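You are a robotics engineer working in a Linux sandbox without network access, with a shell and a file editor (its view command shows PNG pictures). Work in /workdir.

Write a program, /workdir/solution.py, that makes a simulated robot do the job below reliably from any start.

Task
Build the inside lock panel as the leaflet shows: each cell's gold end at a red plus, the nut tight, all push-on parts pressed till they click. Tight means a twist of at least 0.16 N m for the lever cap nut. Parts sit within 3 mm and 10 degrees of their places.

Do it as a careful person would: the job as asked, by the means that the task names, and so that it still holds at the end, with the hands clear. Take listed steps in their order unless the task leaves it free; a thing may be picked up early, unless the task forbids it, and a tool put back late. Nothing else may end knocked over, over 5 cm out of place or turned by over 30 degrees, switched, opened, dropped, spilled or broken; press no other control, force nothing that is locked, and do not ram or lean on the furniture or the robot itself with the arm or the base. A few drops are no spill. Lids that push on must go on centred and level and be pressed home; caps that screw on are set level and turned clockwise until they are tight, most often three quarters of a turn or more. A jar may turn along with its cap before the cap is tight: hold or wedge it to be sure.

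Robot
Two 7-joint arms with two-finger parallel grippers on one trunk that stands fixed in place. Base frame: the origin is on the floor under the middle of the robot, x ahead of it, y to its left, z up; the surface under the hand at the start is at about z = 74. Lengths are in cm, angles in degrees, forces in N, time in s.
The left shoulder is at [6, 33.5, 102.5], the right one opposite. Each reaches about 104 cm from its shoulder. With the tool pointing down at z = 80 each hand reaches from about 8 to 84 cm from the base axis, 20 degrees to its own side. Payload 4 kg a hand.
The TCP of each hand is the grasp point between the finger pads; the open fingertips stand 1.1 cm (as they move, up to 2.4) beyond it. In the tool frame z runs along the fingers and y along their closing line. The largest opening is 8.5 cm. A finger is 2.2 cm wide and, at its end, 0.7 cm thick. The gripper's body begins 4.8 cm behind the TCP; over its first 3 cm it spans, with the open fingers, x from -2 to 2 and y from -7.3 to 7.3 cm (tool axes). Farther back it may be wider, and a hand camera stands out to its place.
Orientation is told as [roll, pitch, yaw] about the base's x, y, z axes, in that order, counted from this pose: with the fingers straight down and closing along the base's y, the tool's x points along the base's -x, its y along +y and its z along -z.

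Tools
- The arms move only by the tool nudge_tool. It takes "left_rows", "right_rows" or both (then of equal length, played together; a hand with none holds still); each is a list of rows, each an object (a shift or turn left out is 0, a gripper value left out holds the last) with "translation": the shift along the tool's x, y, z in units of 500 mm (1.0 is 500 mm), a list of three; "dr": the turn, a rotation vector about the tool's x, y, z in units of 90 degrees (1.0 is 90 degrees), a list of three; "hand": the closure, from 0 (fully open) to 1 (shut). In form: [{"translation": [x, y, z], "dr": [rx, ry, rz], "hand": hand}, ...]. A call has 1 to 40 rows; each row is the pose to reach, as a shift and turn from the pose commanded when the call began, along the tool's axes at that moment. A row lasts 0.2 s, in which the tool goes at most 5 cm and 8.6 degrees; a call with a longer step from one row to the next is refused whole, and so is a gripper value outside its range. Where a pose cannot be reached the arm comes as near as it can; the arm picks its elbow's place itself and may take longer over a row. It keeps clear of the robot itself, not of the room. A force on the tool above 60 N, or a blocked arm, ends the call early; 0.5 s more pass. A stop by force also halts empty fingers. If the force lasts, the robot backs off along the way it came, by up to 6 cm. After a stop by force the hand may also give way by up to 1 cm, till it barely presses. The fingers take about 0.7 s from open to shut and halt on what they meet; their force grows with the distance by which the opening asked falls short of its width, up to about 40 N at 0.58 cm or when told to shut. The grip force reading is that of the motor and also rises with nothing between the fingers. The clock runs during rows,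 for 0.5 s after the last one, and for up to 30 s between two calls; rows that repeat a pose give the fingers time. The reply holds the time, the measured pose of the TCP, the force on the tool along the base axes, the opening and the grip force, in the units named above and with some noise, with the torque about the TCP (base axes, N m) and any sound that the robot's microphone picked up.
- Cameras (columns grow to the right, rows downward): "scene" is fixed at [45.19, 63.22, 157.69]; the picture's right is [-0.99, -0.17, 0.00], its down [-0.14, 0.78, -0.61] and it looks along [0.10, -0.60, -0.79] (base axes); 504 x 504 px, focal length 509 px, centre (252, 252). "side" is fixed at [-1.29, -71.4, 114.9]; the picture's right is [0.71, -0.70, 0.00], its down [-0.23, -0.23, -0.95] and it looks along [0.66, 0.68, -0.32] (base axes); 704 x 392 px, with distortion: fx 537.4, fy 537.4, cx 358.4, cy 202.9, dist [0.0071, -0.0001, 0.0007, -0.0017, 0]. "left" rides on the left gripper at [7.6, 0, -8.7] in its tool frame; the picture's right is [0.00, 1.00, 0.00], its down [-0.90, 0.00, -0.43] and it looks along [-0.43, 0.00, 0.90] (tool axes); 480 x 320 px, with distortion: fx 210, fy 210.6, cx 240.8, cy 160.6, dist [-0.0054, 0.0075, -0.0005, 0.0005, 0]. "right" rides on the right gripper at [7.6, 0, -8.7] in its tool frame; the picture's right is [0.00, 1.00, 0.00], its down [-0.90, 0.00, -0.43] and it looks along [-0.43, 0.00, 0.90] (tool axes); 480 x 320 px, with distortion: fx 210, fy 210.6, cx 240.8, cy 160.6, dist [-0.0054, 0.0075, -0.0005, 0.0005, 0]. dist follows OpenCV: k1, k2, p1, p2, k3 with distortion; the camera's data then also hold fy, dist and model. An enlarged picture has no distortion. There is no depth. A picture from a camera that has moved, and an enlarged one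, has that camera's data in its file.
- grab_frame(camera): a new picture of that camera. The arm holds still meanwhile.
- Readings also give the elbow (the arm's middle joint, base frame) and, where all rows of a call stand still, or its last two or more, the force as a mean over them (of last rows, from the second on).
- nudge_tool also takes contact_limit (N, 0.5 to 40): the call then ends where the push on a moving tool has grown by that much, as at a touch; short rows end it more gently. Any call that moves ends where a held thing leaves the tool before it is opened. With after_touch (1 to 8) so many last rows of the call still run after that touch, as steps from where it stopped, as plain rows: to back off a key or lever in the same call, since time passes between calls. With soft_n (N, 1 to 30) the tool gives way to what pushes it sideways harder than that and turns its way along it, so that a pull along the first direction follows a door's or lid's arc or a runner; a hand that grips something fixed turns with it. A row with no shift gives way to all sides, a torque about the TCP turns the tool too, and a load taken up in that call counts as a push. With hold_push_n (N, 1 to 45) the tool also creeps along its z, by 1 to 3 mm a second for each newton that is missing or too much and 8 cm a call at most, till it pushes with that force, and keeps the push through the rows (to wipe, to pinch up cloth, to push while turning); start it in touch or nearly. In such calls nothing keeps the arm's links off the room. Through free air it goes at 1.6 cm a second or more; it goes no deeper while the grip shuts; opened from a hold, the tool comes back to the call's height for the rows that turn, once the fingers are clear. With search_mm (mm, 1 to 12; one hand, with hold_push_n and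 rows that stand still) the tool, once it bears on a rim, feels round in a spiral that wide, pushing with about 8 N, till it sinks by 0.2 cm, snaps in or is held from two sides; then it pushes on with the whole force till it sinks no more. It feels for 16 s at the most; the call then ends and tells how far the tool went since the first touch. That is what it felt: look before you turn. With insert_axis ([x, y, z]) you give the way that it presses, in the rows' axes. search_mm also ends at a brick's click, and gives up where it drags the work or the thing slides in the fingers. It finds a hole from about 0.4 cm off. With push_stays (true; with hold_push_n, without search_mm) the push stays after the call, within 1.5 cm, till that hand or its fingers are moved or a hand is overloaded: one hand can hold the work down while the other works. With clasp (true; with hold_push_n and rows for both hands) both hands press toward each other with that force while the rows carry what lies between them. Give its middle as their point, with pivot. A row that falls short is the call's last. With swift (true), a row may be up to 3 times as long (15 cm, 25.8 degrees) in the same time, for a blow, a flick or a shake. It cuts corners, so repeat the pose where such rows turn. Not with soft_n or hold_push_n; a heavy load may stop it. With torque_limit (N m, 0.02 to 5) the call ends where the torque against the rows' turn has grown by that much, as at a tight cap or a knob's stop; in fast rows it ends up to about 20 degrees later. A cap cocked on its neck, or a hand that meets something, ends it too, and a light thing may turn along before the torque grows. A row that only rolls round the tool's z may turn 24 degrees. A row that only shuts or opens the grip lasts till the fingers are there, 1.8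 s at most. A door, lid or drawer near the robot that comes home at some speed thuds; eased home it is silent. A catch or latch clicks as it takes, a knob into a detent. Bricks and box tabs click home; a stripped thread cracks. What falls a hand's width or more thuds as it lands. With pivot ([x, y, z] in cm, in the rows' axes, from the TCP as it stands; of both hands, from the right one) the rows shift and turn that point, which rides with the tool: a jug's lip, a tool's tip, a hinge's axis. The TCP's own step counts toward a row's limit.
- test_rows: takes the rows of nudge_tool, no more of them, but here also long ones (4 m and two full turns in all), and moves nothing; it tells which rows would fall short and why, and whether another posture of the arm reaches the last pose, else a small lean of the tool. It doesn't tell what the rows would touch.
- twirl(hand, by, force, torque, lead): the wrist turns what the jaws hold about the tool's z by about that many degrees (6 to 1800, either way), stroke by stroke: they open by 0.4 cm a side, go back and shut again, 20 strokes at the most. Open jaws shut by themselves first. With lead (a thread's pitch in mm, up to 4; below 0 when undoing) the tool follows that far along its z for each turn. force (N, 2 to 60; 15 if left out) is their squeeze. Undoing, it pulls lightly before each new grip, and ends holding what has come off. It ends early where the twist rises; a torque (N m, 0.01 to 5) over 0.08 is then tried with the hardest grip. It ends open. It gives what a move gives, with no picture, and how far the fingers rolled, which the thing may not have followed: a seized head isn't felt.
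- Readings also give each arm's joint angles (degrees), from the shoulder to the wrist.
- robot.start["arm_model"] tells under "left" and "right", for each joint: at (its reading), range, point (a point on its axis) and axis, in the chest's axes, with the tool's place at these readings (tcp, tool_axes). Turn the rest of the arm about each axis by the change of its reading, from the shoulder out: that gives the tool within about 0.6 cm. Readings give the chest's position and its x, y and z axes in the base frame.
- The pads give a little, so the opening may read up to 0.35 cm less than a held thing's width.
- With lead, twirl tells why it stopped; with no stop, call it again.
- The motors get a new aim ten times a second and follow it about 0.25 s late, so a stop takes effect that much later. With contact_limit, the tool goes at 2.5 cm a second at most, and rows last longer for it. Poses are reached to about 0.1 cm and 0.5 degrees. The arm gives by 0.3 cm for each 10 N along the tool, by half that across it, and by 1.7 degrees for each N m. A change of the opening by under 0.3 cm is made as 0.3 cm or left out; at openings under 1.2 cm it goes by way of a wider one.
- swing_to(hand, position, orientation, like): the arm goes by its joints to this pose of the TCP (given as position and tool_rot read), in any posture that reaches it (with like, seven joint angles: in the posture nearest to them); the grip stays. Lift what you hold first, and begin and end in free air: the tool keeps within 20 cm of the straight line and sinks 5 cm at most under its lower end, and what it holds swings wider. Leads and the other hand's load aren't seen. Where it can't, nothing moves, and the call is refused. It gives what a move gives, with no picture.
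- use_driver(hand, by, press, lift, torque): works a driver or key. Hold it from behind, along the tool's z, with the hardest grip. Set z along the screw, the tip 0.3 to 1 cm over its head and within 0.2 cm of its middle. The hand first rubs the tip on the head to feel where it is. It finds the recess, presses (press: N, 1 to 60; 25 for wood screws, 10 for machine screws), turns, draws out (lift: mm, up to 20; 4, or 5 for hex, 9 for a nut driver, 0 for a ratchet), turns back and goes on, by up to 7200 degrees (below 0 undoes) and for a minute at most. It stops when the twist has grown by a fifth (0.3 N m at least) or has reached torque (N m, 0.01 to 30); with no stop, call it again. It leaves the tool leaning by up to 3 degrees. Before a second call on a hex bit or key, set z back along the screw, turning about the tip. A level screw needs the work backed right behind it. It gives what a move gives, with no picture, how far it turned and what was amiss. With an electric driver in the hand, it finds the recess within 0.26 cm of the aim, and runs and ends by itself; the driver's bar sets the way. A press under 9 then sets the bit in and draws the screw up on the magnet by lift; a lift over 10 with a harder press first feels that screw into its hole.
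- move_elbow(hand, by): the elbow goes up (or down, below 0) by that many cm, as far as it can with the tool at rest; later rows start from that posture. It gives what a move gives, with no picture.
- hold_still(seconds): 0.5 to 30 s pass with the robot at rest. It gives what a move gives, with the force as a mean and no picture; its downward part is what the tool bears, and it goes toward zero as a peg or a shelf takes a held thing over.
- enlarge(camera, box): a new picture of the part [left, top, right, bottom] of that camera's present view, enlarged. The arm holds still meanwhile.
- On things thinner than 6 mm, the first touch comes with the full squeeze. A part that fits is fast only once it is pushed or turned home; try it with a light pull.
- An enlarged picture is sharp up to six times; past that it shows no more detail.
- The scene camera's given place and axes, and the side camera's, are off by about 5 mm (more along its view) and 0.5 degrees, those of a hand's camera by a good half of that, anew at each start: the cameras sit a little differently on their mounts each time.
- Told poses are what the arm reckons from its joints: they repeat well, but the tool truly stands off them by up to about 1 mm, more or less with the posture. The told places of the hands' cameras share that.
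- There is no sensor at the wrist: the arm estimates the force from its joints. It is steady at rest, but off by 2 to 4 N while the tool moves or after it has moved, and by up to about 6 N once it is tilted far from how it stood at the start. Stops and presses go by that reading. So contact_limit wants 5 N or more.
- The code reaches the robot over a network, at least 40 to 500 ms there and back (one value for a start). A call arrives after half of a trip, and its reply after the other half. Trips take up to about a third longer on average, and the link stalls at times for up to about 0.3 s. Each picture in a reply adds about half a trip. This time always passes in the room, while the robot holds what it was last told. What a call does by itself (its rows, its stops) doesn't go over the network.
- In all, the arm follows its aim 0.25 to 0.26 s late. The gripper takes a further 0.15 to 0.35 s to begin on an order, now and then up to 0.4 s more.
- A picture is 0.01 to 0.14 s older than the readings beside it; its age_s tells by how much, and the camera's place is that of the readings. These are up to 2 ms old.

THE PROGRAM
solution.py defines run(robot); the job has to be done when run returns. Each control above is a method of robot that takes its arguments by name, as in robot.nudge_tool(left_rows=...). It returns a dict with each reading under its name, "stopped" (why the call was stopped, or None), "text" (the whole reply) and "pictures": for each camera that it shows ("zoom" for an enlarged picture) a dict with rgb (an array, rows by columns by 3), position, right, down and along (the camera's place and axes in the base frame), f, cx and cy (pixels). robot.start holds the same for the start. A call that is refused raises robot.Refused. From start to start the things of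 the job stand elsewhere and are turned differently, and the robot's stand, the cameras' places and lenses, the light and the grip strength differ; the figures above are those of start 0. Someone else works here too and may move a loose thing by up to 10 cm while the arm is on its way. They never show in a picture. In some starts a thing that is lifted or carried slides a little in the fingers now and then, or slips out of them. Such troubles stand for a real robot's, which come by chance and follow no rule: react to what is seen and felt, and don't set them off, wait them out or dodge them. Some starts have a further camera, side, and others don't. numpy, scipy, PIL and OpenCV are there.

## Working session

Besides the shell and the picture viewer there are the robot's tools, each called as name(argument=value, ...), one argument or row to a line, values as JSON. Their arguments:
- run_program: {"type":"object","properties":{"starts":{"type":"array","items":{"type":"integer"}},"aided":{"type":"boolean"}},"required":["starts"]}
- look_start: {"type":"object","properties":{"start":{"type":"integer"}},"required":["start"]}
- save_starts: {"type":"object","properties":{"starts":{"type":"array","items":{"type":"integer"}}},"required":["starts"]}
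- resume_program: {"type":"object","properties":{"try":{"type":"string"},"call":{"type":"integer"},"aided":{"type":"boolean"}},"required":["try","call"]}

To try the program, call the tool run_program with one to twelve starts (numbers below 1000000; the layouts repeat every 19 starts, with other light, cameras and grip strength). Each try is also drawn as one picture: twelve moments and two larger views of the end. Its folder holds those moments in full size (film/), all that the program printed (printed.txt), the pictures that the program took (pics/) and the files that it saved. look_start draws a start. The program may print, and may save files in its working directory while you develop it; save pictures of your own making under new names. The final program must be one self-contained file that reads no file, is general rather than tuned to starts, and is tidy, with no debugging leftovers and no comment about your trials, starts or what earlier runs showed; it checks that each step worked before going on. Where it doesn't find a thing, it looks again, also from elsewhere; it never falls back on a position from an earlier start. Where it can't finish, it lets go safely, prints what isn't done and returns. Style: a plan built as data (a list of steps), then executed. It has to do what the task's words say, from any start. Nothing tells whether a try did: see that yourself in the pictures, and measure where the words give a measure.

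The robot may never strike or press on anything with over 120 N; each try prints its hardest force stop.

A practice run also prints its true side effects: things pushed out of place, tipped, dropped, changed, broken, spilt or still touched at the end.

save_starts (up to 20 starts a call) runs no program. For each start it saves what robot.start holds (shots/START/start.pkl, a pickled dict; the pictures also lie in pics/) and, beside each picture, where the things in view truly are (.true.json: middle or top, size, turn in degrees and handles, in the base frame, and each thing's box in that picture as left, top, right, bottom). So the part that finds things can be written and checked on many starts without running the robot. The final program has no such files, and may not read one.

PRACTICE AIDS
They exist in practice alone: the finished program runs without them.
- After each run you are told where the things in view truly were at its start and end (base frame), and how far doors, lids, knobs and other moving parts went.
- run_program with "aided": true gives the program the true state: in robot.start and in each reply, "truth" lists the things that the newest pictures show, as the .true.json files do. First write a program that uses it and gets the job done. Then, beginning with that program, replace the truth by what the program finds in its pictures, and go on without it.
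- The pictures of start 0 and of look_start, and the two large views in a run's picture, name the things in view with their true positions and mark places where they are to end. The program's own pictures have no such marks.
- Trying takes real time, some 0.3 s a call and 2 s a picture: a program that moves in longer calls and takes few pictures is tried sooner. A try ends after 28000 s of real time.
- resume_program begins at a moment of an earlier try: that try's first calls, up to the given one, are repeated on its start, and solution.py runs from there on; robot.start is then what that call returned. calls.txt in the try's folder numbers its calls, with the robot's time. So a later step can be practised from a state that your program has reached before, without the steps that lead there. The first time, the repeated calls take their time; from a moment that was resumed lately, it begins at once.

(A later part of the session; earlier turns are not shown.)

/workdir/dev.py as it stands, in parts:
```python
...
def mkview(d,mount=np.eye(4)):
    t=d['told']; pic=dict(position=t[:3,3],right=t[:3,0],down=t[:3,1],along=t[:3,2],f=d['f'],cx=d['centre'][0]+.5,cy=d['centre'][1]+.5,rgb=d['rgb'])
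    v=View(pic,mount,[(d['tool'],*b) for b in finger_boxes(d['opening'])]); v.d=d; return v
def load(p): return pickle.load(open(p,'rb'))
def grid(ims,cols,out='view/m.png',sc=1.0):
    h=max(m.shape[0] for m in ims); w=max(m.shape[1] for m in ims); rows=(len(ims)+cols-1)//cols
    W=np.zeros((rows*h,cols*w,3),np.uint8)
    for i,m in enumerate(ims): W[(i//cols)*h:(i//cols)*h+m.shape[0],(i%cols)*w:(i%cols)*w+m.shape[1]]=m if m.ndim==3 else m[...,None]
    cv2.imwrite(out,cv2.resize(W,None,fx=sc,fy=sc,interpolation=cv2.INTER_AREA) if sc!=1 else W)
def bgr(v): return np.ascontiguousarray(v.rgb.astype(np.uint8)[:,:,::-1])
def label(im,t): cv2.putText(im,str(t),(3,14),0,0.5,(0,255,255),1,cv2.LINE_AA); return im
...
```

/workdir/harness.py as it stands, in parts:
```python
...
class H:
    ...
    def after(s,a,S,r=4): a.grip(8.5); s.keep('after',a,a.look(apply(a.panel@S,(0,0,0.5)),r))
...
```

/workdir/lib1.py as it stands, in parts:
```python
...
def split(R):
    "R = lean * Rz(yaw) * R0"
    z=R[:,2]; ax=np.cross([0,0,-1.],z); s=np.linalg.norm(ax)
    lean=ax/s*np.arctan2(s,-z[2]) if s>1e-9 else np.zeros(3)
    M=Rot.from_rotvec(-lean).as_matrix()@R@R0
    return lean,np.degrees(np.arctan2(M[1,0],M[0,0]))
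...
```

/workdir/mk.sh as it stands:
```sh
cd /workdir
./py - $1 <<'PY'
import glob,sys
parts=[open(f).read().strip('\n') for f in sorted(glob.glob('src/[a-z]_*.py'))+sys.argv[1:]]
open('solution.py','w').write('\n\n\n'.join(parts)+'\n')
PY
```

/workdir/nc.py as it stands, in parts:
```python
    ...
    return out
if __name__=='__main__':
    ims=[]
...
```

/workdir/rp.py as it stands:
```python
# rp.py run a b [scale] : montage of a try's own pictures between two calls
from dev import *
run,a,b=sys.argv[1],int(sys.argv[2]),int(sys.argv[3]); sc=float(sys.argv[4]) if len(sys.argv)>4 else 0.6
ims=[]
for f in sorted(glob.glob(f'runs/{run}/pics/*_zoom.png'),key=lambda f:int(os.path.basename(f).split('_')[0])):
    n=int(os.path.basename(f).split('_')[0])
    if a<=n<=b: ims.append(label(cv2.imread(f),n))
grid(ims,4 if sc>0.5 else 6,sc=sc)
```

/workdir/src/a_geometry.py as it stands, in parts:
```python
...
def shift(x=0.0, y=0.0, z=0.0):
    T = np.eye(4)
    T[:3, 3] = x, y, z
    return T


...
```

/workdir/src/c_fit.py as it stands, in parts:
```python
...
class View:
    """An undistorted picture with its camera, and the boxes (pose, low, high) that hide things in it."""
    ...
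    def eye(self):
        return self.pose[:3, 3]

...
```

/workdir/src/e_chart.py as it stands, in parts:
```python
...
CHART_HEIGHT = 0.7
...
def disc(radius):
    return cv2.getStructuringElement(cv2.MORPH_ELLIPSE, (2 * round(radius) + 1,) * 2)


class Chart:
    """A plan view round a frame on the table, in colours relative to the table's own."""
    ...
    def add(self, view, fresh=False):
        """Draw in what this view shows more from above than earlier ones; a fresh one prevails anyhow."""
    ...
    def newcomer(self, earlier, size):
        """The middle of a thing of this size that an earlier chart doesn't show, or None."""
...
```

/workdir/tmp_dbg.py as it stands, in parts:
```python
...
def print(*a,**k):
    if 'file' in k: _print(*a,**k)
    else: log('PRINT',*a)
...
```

View /workdir/view/m.png

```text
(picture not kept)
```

```bash
cd /workdir && ./py rp.py 037_start116 796 862 0.5; cat runs/037_start116/pics/795_zoom.json
```

```text
{"position": [51.82, -15.14, 85.18], "right": [0.5049, -0.8632, -0.0012], "down": [-0.7791, -0.4563, 0.4299], "along": [-0.3717, -0.2161, -0.9029], "f": 862.8, "cx": 239.3, "cy": -18.2, "age_s": 0.042}
```

View /workdir/view/m.png

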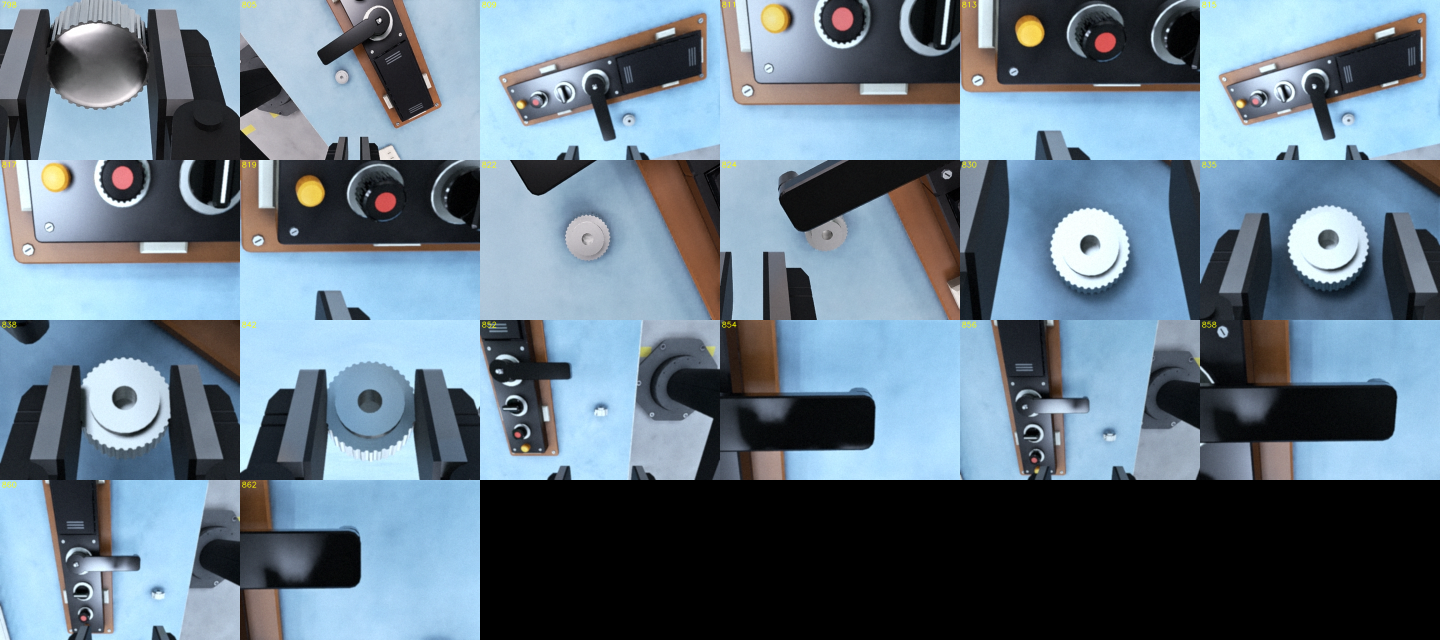

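```bash
cd /workdir && ./py rp.py 037_start116 863 1010 0.4; ./py - <<'EOF'
import cv2
im=cv2.imread('view/m.png'); print(im.shape)
EOF
```

```text
(1536, 1152, 3)
```

View /workdir/view/m.png

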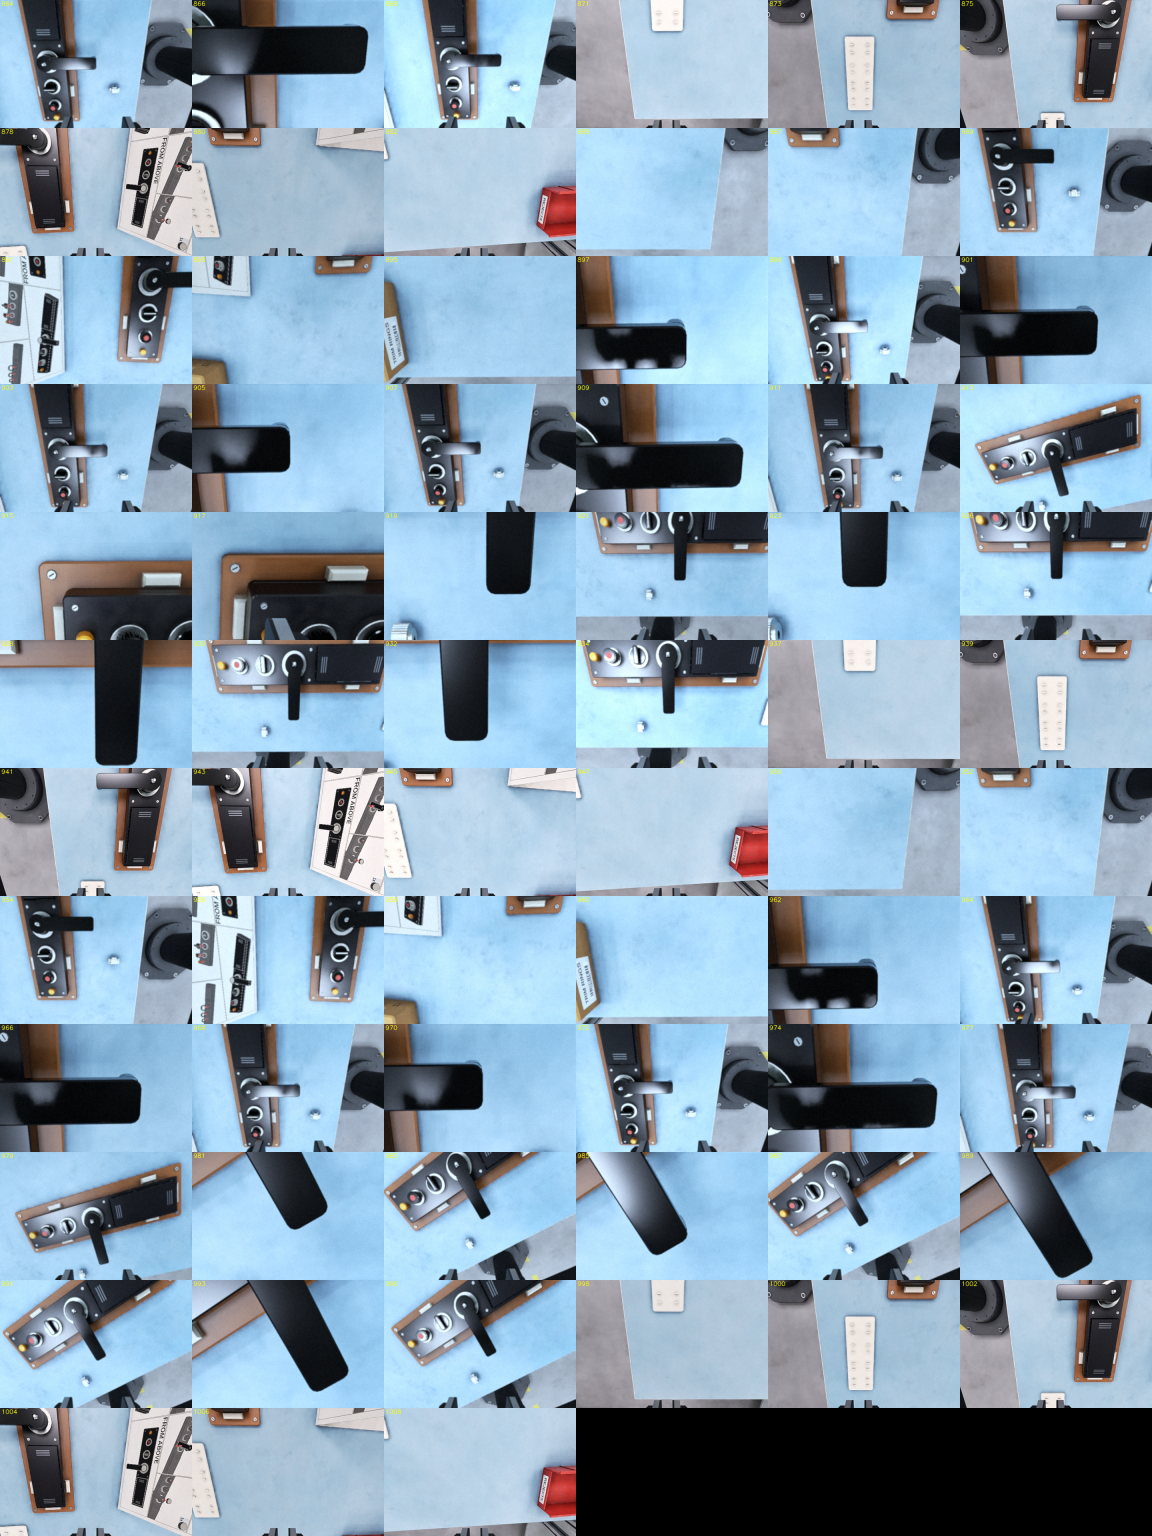

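```bash
cd /workdir && ls runs/037_start122/pics | grep zoom.png | sed 's/_zoom.png//' | sort -n | tr '\n' ' ' | cut -c600-1500; ./py rp.py 037_start122 790 1000 0.4
```

```text
 729 732 736 737 763 766 768 772 777 782 784 787 789 794 799 802 806 807 820 821 835 836 860 864 866 868 871 876 880 882 884 886 891 896 901 903 905 907 912 917 923 925 927 929 932 937 941 943 946 948 951 955 957 959 961 964 970 974 976 978 980 983 985 989 994 997 1001 1002 1031 1034 1036 1039 1044 1047 1051 1052 1065 1067 1069 1073 1078 1081 1085 1086 1101 1102 
```

View /workdir/view/m.png

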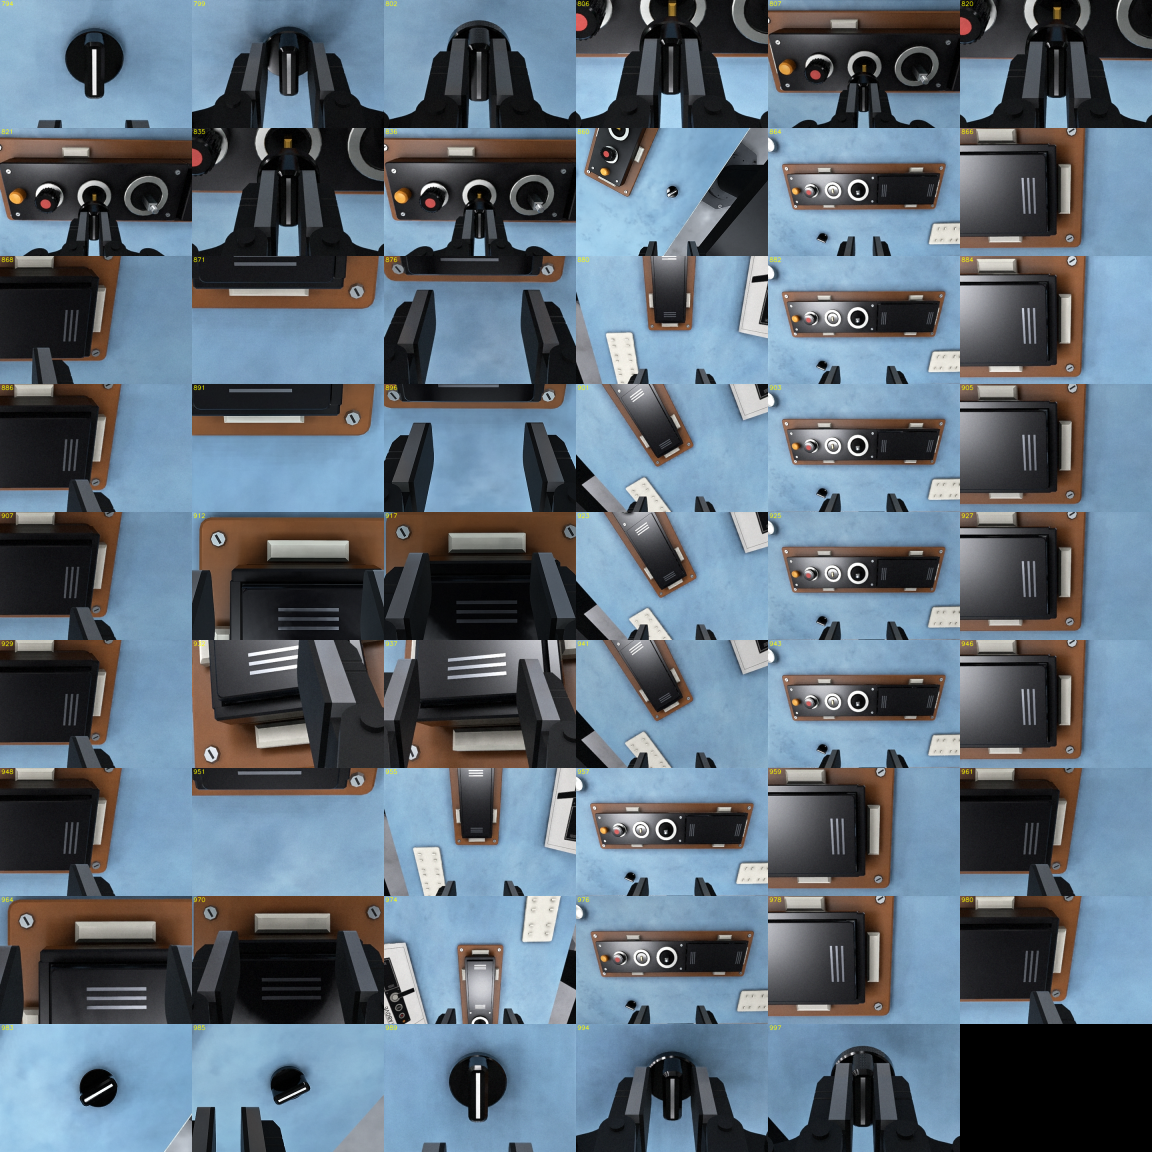

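```bash
cd /workdir && cat > ov.py <<'EOF'
# ov.py run panelx panely before after... : change between overviews, from a try's own pictures
from dev import *
import json
def pic(run,n,mount=np.eye(4)):
    d=json.load(open(f'runs/{run}/pics/{n:03d}_zoom.json')); d['rgb']=cv2.imread(f'runs/{run}/pics/{n:03d}_zoom.png')[:,:,::-1]
    return View(d,mount),d
if __name__=='__main__':
    ims=[]
    for arg in sys.argv[1:]:
        run,x,y,a,b=arg.split(':'); panel=shift(float(x),float(y),74); cs=[]
        for n in (int(a),int(b)):
            v,d=pic(run,n); print(n,{k:d[k] for k in d if k!='rgb'})
            c=Chart(panel@shift(z=3.5-CHART_HEIGHT),(5,17),8); c.add(v); cs.append(c)
            ims.append(label(bgr(v),n))
        old,new=(np.log(cv2.blur(c.colour,(3,3))+0.15) for c in cs)
        ch=np.maximum(new-cv2.dilate(old,disc(2)),cv2.erode(old,disc(2))-new).max(2)
        ims.append(np.hstack([np.clip(c.colour*160,0,255).astype(np.uint8)[:,:,::-1] for c in cs]+[np.repeat(((ch>0.15)*255).astype(np.uint8)[...,None],3,2)]))
        print(cs[1].newcomer(cs[0],2.7))
    grid(ims,3,sc=1)
EOF
./py ov.py 037_start122:49:5:763:864 037_start116:59:-10:760:809
```

```text
763 {'position': [54.23, 5.05, 106.91], 'right': [-0.0032, -1.0, -0.0017], 'down': [-0.9036, 0.0022, 0.4284], 'along': [-0.4284, 0.0028, -0.9036], 'f': 319.7, 'cx': 239.1, 'cy': 243.9, 'age_s': 0.026}
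864 {'position': [54.22, 5.11, 106.88], 'right': [-0.0033, -1.0, 0.0009], 'down': [-0.9038, 0.0034, 0.4279], 'along': [-0.4279, 0.0006, -0.9038], 'f': 319.8, 'cx': 240.6, 'cy': 243.9, 'age_s': 0.055}
[ 49.33653846 -11.25        77.5       ]
760 {'position': [63.94, -11.22, 107.02], 'right': [-0.2626, -0.9649, -0.0028], 'down': [-0.8713, 0.2359, 0.4303], 'along': [-0.4146, 0.1153, -0.9027], 'f': 330.2, 'cx': 240.6, 'cy': 251.9, 'age_s': 0.023}
809 {'position': [63.92, -11.25, 106.93], 'right': [-0.262, -0.9651, -0.0025], 'down': [-0.8712, 0.2355, 0.4307], 'along': [-0.4151, 0.115, -0.9025], 'f': 329.1, 'cx': 241.4, 'cy': 251.1, 'age_s': 0.048}
[55.62897878 -5.0436008  77.5       ]
```

View /workdir/view/m.png

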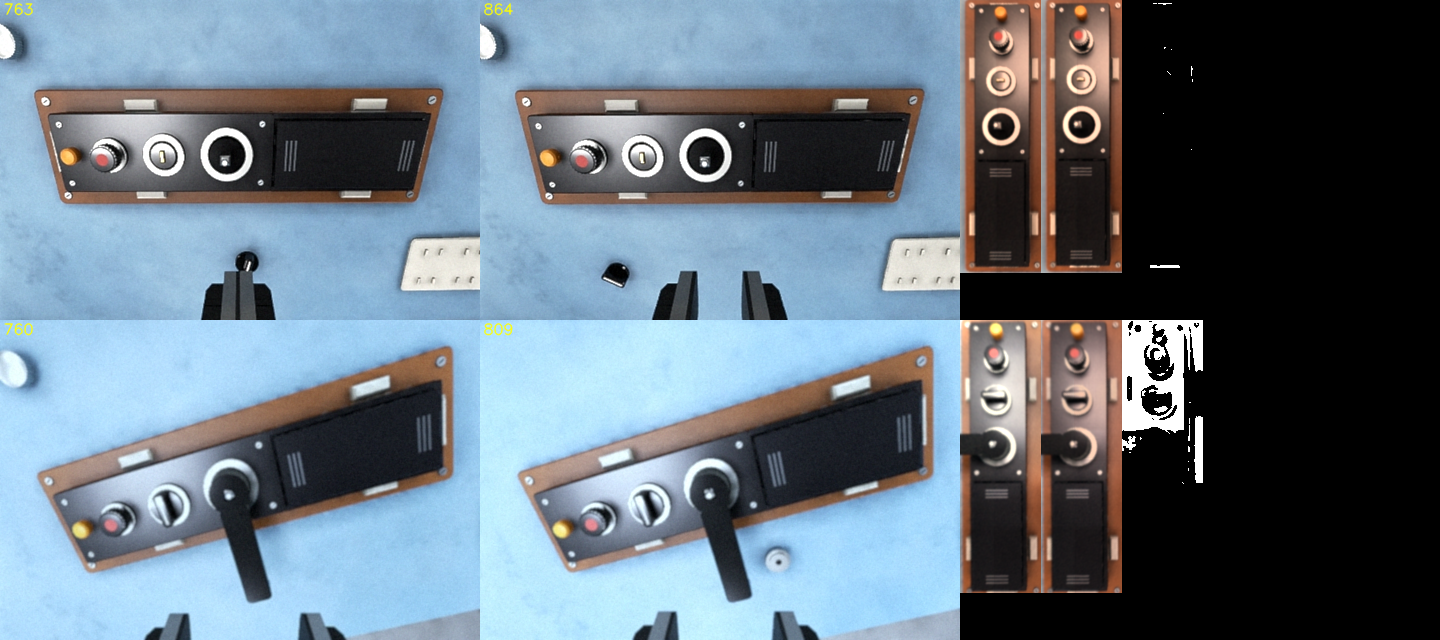

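```bash
cd /workdir && ./py - <<'EOF'
from dev import *
ims=[label(cv2.imread(f'runs/037_start122/pics/{n:03d}_zoom.png'),n) for n in (799,802,806,807,820,821,835,836,994,997,1001,1002)]
grid(ims,4,sc=0.8)
EOF
```

```text
(no output)
```

View /workdir/view/m.png

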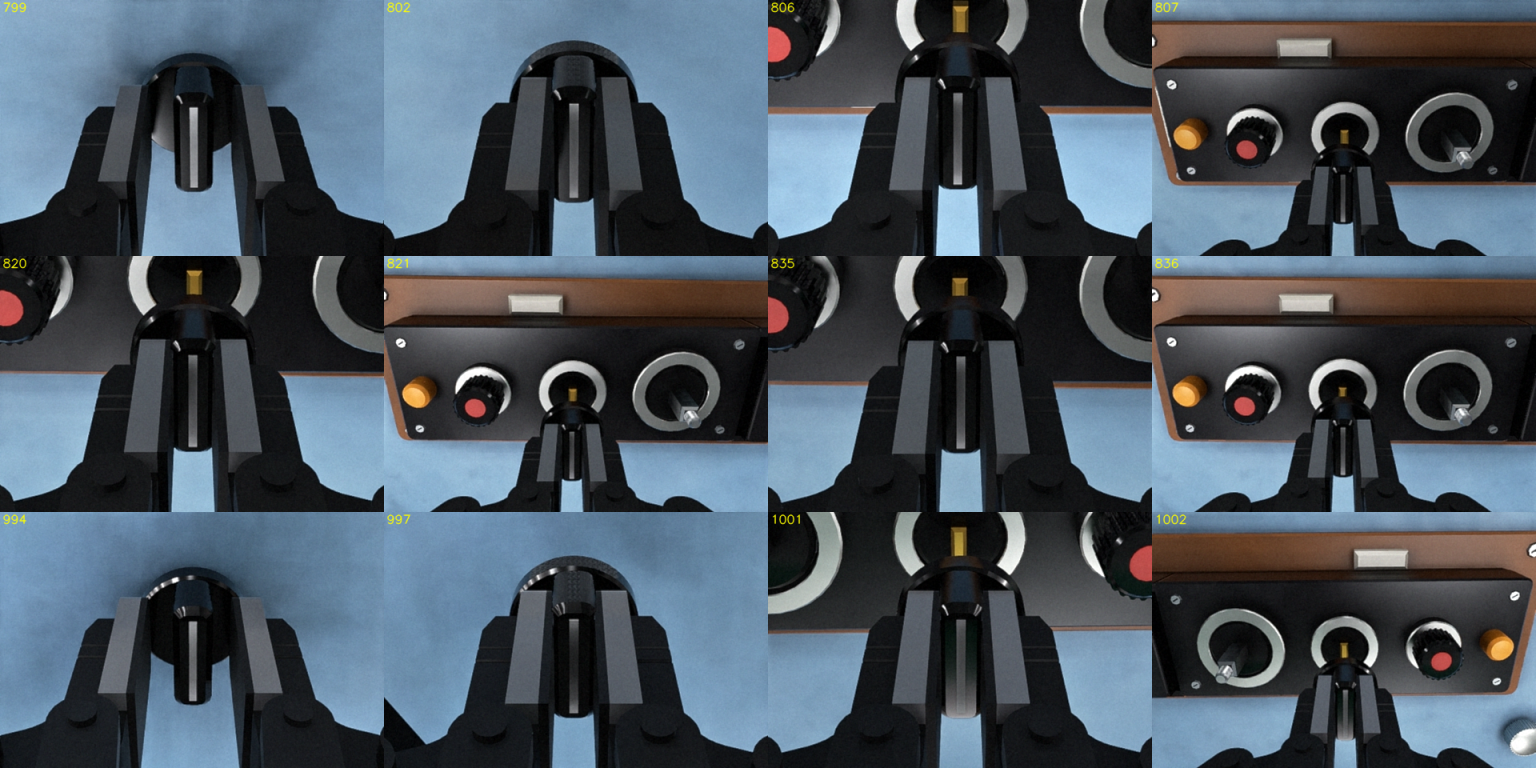

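```bash
cd /workdir && sh mk.sh debug.py && wc -l solution.py
```

```text
1684 solution.py
```

run_program(
  starts=[122,114],
  aided=true,
)

```text
start 122: the program ran to its end; ended at 1825 s after 795 calls; force stops 0; side effects: none; picture: runs/038_start122/film.png
truly, at the start (base frame, cm): large trim ring middle [49.0, 45.9, 74.4], turned 173.0 degrees; medium trim ring middle [39.0, 33.7, 74.4], turned 172.0 degrees; small trim ring middle [33.3, 9.9, 74.4], turned 62.0 degrees; paddle lever middle [65.7, 39.1, 75.2], turned 175.0 degrees; battery cell middle [57.2, -18.1, 74.7], turned 158.0 degrees; battery cell middle [41.2, -22.1, 75.0], turned -52.0 degrees; battery cell middle [48.1, -21.3, 74.7], turned 23.0 degrees; battery cell middle [39.3, -40.5, 74.7], turned -62.0 degrees; lever cap nut middle [58.2, 25.4, 74.7], turned 106.0 degrees; turn piece middle [36.1, 4.1, 75.0], turned -104.0 degrees; privacy button middle [41.9, 20.6, 74.8], turned 35.0 degrees; lamp lens middle [34.0, 31.2, 74.6], turned 118.0 degrees; radio module middle [35.6, 16.4, 74.5], turned -9.0 degrees; cell bay cover middle [57.7, -30.1, 74.6], turned -80.0 degrees; inside panel shell middle [49.0, 5.0, 78.1], turned -90.0 degrees; cell rest middle [35.8, -24.1, 74.5], turned -89.0 degrees
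truly, at the end (base frame, cm): large trim ring middle [49.1, 6.1, 77.9], turned 93.0 degrees; medium trim ring middle [49.1, 11.8, 77.9], turned 91.0 degrees; small trim ring middle [49.1, 16.5, 77.9], turned 180.0 degrees; paddle lever middle [44.8, 6.1, 79.5], turned -90.0 degrees; battery cell middle [49.2, -4.3, 76.6], turned -90.0 degrees; battery cell middle [49.2, -9.7, 76.6], turned 90.0 degrees; battery cell middle [49.2, -6.0, 76.6], turned 90.0 degrees; battery cell middle [49.2, -7.8, 76.6], turned -90.0 degrees; lever cap nut middle [49.1, 6.2, 81.4], turned -30.0 degrees; turn piece middle [49.1, 11.8, 79.4], turned -90.0 degrees; privacy button middle [49.1, 16.6, 79.1], turned 115.0 degrees; lamp lens middle [49.1, 20.1, 78.2], turned -1.0 degrees; radio module middle [49.1, -0.8, 76.7], turned -91.0 degrees; cell bay cover middle [49.1, -4.6, 77.9], turned 90.0 degrees; cell rest middle [35.8, -24.1, 74.5], turned -89.0 degrees
Trouble: the right hand was stopped on its way: stopped (right hand): the held thing left the tool; the commanded pose is now the measured one.

start 114: the program ran to its end; ended at 1819 s after 1058 calls; force stops 0; side effects: none; picture: runs/038_start114/film.png
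truly, at the start (base frame, cm): large trim ring middle [56.0, -0.9, 74.4], turned 81.0 degrees; medium trim ring middle [49.5, 18.9, 74.4], turned 29.0 degrees; small trim ring middle [74.5, 3.6, 74.4], turned -90.0 degrees; paddle lever middle [72.3, 30.4, 75.2], turned 141.0 degrees; battery cell middle [53.7, -15.4, 74.7], turned -114.0 degrees; battery cell middle [45.1, -24.8, 74.7], turned 12.0 degrees; battery cell middle [45.8, -33.1, 74.7], turned -165.0 degrees; battery cell middle [61.5, -31.8, 74.7], turned 9.0 degrees; lever cap nut middle [52.3, 11.9, 74.7], turned 144.0 degrees; turn piece middle [58.3, 24.2, 75.0], turned -163.0 degrees; privacy button middle [61.2, 37.1, 74.8], turned 13.0 degrees; lamp lens middle [60.5, -23.4, 74.6], turned 117.0 degrees; radio module middle [77.2, -15.5, 74.5], turned 127.0 degrees; cell bay cover middle [68.0, -33.7, 74.6], turned 93.0 degrees; cell rest middle [52.5, -32.0, 74.5], turned -90.0 degrees; inside panel shell middle [64.0, 0.0, 78.1], turned -90.0 degrees
truly, at the end (base frame, cm): large trim ring middle [64.0, 1.1, 77.9], turned 1.0 degrees; medium trim ring middle [64.1, 6.7, 77.9], turned -51.0 degrees; small trim ring middle [68.8, 0.0, 76.3], turned -100.0 degrees; paddle lever middle [72.3, 30.4, 75.2], turned 141.0 degrees; battery cell middle [64.2, -9.2, 76.6], turned -90.0 degrees; battery cell middle [64.2, -11.1, 76.6], turned 90.0 degrees; battery cell middle [64.2, -12.9, 76.6], turned -90.0 degrees; battery cell middle [64.2, -14.6, 76.6], turned 90.0 degrees; lever cap nut middle [52.3, 11.9, 74.7], turned 144.0 degrees; turn piece middle [58.3, 24.2, 75.0], turned -163.0 degrees; privacy button middle [61.2, 37.1, 74.8], turned 13.0 degrees; lamp lens middle [60.5, -23.4,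 74.6], turned 117.0 degrees; radio module middle [64.1, -5.8, 76.7], turned -89.0 degrees; cell bay cover middle [64.1, -9.6, 77.9], turned -90.0 degrees; cell rest middle [52.5, -32.0, 74.5], turned -90.0 degrees
Trouble: the cell bay cover has slipped from the fingers.
Trouble: the left hand was stopped on its way: stopped (left hand): the held thing left the tool; the commanded pose is now the measured one.
Trouble: the small trim ring was not found.
Trouble: the small trim ring was not found.
Trouble: the small trim ring was not found.
Trouble: the small trim ring was not found.
Trouble: the small trim ring was not found.
Trouble: the small trim ring was not found.
Trouble: the small trim ring was not found.
Trouble: the small trim ring was not found.
Stopped, as the small trim ring could not be fitted. Not fitted: small trim ring, lamp lens, privacy button, turn piece, paddle lever, lever cap nut.
```

```bash
cd /workdir && grep -n -E "FIND|TROUBLE|newcomer|locate" runs/038_start114/log.txt | sed -n '1,200p' | awk '/small trim/ && !s {s=1} s' | head -16 | cut -c1-170; grep -c . runs/038_start114/log.txt; ./py st.py 038 2>&1 | tail -30
```

```text
353:  885.6   FIND small trim ring #503
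367:  909.2   set_down TROUBLE the left hand was stopped on its way: stopped (left hand): the held thing left the tool; the commanded pose is now the measured one
370:  939.4     newcomer #531 [ 4.59 -0.4   3.5 ]
371:  942.6     locate small trim ring #533 [4.55 0.02 1.85] zaxis [0.05 0.03 1.  ] 0.0
372:  942.6   FIND small trim ring #535
381: 1035.6   find TROUBLE the small trim ring was not found
383: 1047.5     newcomer #597 [ 4.51 -0.32  3.5 ]
384: 1051.2     locate small trim ring #599 [ 5.17 -0.23  3.79] zaxis [0.12 0.1  0.99] 0.0
385: 1051.2   FIND small trim ring #601
394: 1145.8   find TROUBLE the small trim ring was not found
396: 1158.0     newcomer #663 [ 4.57 -0.33  3.5 ]
397: 1161.5     locate small trim ring #665 [ 4.72 -0.18  0.59] zaxis [-0.44 -0.23  0.87] 0.0
398: 1161.5   FIND small trim ring #667
407: 1256.8   find TROUBLE the small trim ring was not found
409: 1268.6     newcomer #729 [ 4.53 -0.3   3.5 ]
410: 1271.9     locate small trim ring #731 [ 4.49 -0.    2.8 ] zaxis [-0.07 -0.03  1.  ] 0.0
474
radio module      confirm [0.81 0.88] inspect [0.75 0.81] align [0.97 0.99] picks [0 0 0 2] search 1 pull 0 F [19. 20. 21.]
cell              confirm [0.91 0.92 0.92] inspect [0.75 0.76 0.77] align [0.83 0.92 0.98] picks [0 7 1] search 0 pull 0 F [28. 30. 30.]
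cell bay cover    confirm [0.68 0.9 ] inspect [0.63 0.97] align [0.56 0.95] picks [0 1 1] search 1 pull 1 F [20. 24. 27.]
large trim ring   confirm [0.88 0.9 ] inspect [0.9  0.93] align [1. 1.] picks [0 2] search 0 pull 0 F []
medium trim ring  confirm [0.94 0.98] inspect [0.91 0.92] align [0.78 0.78] picks [0 2] search 0 pull 0 F []
small trim ring   confirm [0.96] inspect [0.98] align [0.91] picks [0 1] search 0 pull 0 F []
lamp lens         confirm [0.92] inspect [0.78] align [0.7] picks [0 0 1] search 0 pull 0 F [20. 20. 20.]
privacy button    confirm [0.72] inspect [0.67] align [0.78] picks [0 0 1] search 0 pull 0 F [21. 21. 21.]
turn piece        confirm [0.64] inspect [0.85] align [0.74] picks [0 1] search 0 pull 0 F [29. 29. 29.]
paddle lever      confirm [0.74] inspect [0.76] align [0.84] picks [0 0 1] search 0 pull 0 F []
lever cap nut     confirm [0.8] inspect [0.75] align [0.94] picks [0 1] search 0 pull 1 F []
```

```bash
cd /workdir && sed -n 353,372p runs/038_start114/log.txt | cut -c1-220; ./py - <<'EOF'
from dev import *
d=load('runs/038_start114/data.pkl')
ims=[label(bgr(mkview(v)),f"{v['n']} {v['tag']}") for v in d['views'] if 500<=v['n']<=537]
grid(ims,4,sc=0.75)
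EOF
```

```text
  885.6   FIND small trim ring #503
  888.4       recognise small trim ring #505 [10.54  3.61  0.   -0.01 -0.01 -0.13] 1.0
  890.5       triangulate [ 10.54   3.62   0.    -0.01   0.01 179.87] 0.81
  890.5   route left w 3.0 fits False tilt 15 cost 0.46 to [-13.65  -8.72  -0.    -0.    -0.01 -60.13] last False cpu 1.7
  890.5   PICK #507
  894.1     #508 nudge l {} tip [ 5.15 13.42 12.23] F [0.5, 0.0, -1.2] w 4.15 
  895.7       confirm #510 [0.03 0.01 0.  ] 0.94
  901.9     #514 nudge l {'contact_limit': 7} tip [10.63  3.66  0.55] F [2.1, 0.2, -0.1] w 4.15 
  901.9       confirm #515 [-0.05  0.03  0.  ] 0.9
  903.9     #516 nudge l {} tip [10.63  3.66  0.48] F [0.0, 0.7, 0.1] w 3.01 
  903.9   picked w 3.01
  905.4     inspect #518 [ 0.05 -0.07 -0.   -0.09  0.72  0.  ] free [ 0.04 -0.    1.03] ag 0.92 y -0.07
  905.4   SET_DOWN #518
  909.2     #520 swing l {} tip [ 5.88 -0.58 11.55] F [1.4, 1.4, -0.8] w 0.0 ['stopped (left hand): the held thing left the tool; the commanded pose is now the measured one']
  909.2   set_down TROUBLE the left hand was stopped on its way: stopped (left hand): the held thing left the tool; the commanded pose is now the measured one
  909.2   RECOVER #520
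  930.5       REFUSED swing_to swing_to was refused: it found no way there; nothing moved
  939.4     newcomer #531 [ 4.59 -0.4   3.5 ]
  942.6     locate small trim ring #533 [4.55 0.02 1.85] zaxis [0.05 0.03 1.  ] 0.0
  942.6   FIND small trim ring #535
```

View /workdir/view/m.png

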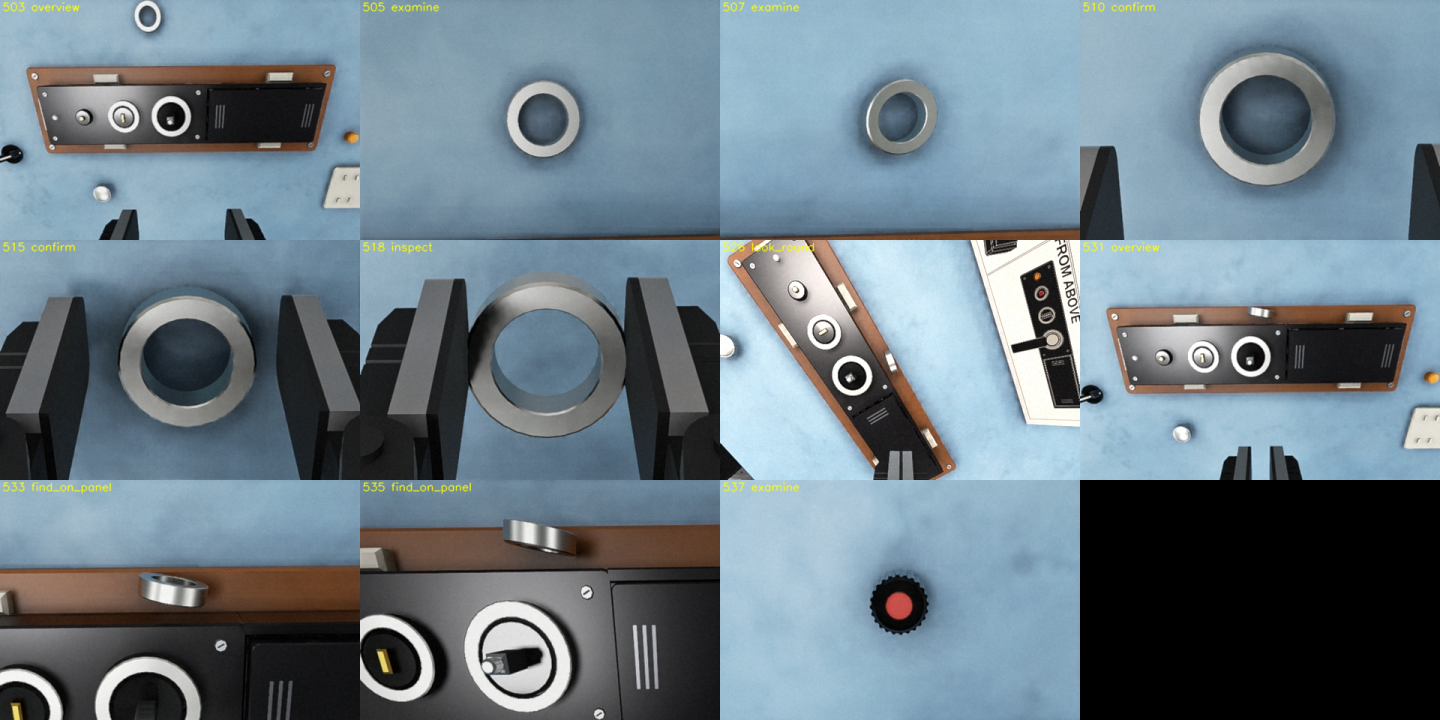

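```bash
cd /workdir && cat exp.py; echo ------; cat exp2.py; echo ------; cat inj.py; echo -----; cat lo.py | head -40; ls runs | wc -l; df -h . | tail -1; du -sh runs
```

```text
FAULTS.update({'radio module':[(-60,8)],'lamp lens':[(-62,9),(30,12)],'privacy button':[(-62,9),(30,12)],'turn piece':[(-62,9),(30,12)],'lever cap nut':[(-62,9),(30,12)]})
_plan=make_plan
def make_plan(p): return [s for s in _plan(p) if s.kind not in(CELL,COVER)]
------

# fault injection: let each part go once above the panel
import zlib
_insert=Builder.insert; DROPPED=set()
def insert(self,arm,step):
    if id(step) not in DROPPED and not (step.kind is CELL and len(DROPPED) in(2,3)):
        rng=np.random.default_rng(zlib.crc32(repr((len(DROPPED),np.round(self.panel[:3,3],3).tolist())).encode())); DROPPED.add(id(step))
        off=np.zeros(3) if rng.random()<0.45 else np.array([rng.uniform(-3,1),rng.uniform(-4,4),0]); h=step.clear+2.5+rng.uniform(0,2.5)
        T=shift(*off+h*Z)@self.panel@step.seat; T[2,3]=max(T[2,3],self.table.level+self.table.at(self.table.heights,T[:3,3])+1.6) if off.any() else T[2,3]
        self.travel(arm,T@inverse(arm.load.pose)); log('INJECT DROP',step.kind.name,off,round(h,1)); arm.grip(arm.opening+1.5); arm.grip(0)
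        arm.move(shift(z=4)@arm.pose); r=self.link.call('enlarge',camera=arm.name,box=[0,0,480,320])
        ts=[t for t in r.get('truth',[]) if t['name'].endswith(step.kind.name)]
        for t in sorted(ts,key=lambda t:-t['centre'][2])[:1]: log('TRUTH',np.array(t['centre'])-self.panel[:3,3],'tilt',t['tilt'],'seat',step.seat[:3,3])
        raise Trouble('injected drop')
    DROPPED.add(id(step))
    return _insert(self,arm,step)
Builder.insert=insert
_fit=Builder.fit; _find=Bench.find
class Skip(Exception): pass
def find(self,part):
    try: return _find(self,part)
    except Trouble:
        D.miss=getattr(D,'miss',0)+1
        if D.miss>=2: raise Skip()
        raise
Bench.find=find
def fit(self,step):
    D.miss=0
    try: _fit(self,step)
    except (Skip,Trouble): D.depth=0; log('GAVE UP',step.kind.name); self.recover([])
Builder.fit=fit
_print=print
def print(*a,**k):
    if 'file' in k: _print(*a,**k)
    else: log('PRINT',*a)
_make_plan=make_plan
def make_plan(p): return [s for i,s in enumerate(_make_plan(p)) if i in SUBSET]
------
import re,sys,glob
for f in sorted(glob.glob(f'runs/{sys.argv[1]}_*/log.txt')):
    print('==',f[5:-8]); cur=None
    for l in open(f):
        l=re.sub(r' +',' ',l.strip()).replace('[ ','[').replace(' ]',']'); t,_,r=l.partition(' ')
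        if r.startswith('INJECT'): cur=[r[12:].split(' [')[0].split()[-1]+('@' if '[0. 0. 0.]' in r else ''),t]
        elif cur is None:
            if r.startswith(('GAVE','Traceback')): print('   ',l)
        elif r.startswith('TRUTH'): m=re.match(r'TRUTH \[(.*?)\] tilt (\S+)',r); cur.append('('+' '.join(f'{float(x):.1f}' for x in m[1].split())+f') t{float(m[2]):.0f}')
        elif r.startswith('newcomer'): cur.append('N-' if 'None' in r else 'N+')
        elif r.startswith('PRINT') and 'injected' not in r: cur.append('!'+re.sub(r'.*(was not found|not where|get round|close on|shifted|slipped|stopped|go home|onto its|no hand|tight|no room|no way).*',r'\1',r).split()[-1])
        elif r.startswith('picked'): cur.append('p')
        elif r.startswith(('DONE','GAVE')): print(' ',*cur,r[:4]); cur=None
-----
from nc4 import *
ims=[]; only=[a[1:] for a in sys.argv[1:] if a[0]=='+']; every='all' in sys.argv
for run,d,part,fresh,done,v,ref,c,ts,nx in cases([a for a in sys.argv[1:] if a[0]=='0']):
    if not (fresh or every) or not ts or part is LEVER or len(nx)<2 or 'spot' not in nx[0] or (only and not any(part.name.endswith(o) for o in only)): continue
    table=Table(d['panel'])
    for s in done: table.build_up(s.kind.shape,d['panel']@s.seat)
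    views=[mkview(x,x['mount']) for x in nx]; spot=c.newcomer(ref,part.shape.size); eye=mkview(v,v['mount']).eye; t0=time.process_time()
    if spot is None: continue
    res=[(k,*locate(k,spot,eye,views,table)) for k in [part]+part.fallen]
    best=likeliest([(k,T) for k,T,s in res if s>0.8*k.sure],views,part); t=ts[0]
    s=f"{run[-2:]} {nx[0]['n']:4d} {part.name.split()[-1]:6s} true {(np.array(t['centre'])-d['panel'][:3,3]).round(1)} t{t['tilt']} |"
    if best:
        k,T=best; mid=apply(T,k.shape.middle) if len(k.shape.solids+k.shape.hull) else apply(T,k.shape.middle/2)
        s+=f"{k.name[len(part.name):]} err {mid-t['centre']} t{angle(T[:3,2],Z):.0f}"
    print(s,[round(float(x[2]),2) for x in res],f'{time.process_time()-t0:.0f}s',flush=True)
    for w in views: ims.append(label(draw(w,best[0].shape,best[1]) if best else bgr(w),f"{run[-2:]} {nx[0]['n']}"))
grid(ims[:36],6,sc=0.6)
124
/dev/vda        252G   13G   70G  15% /
11G	runs
```

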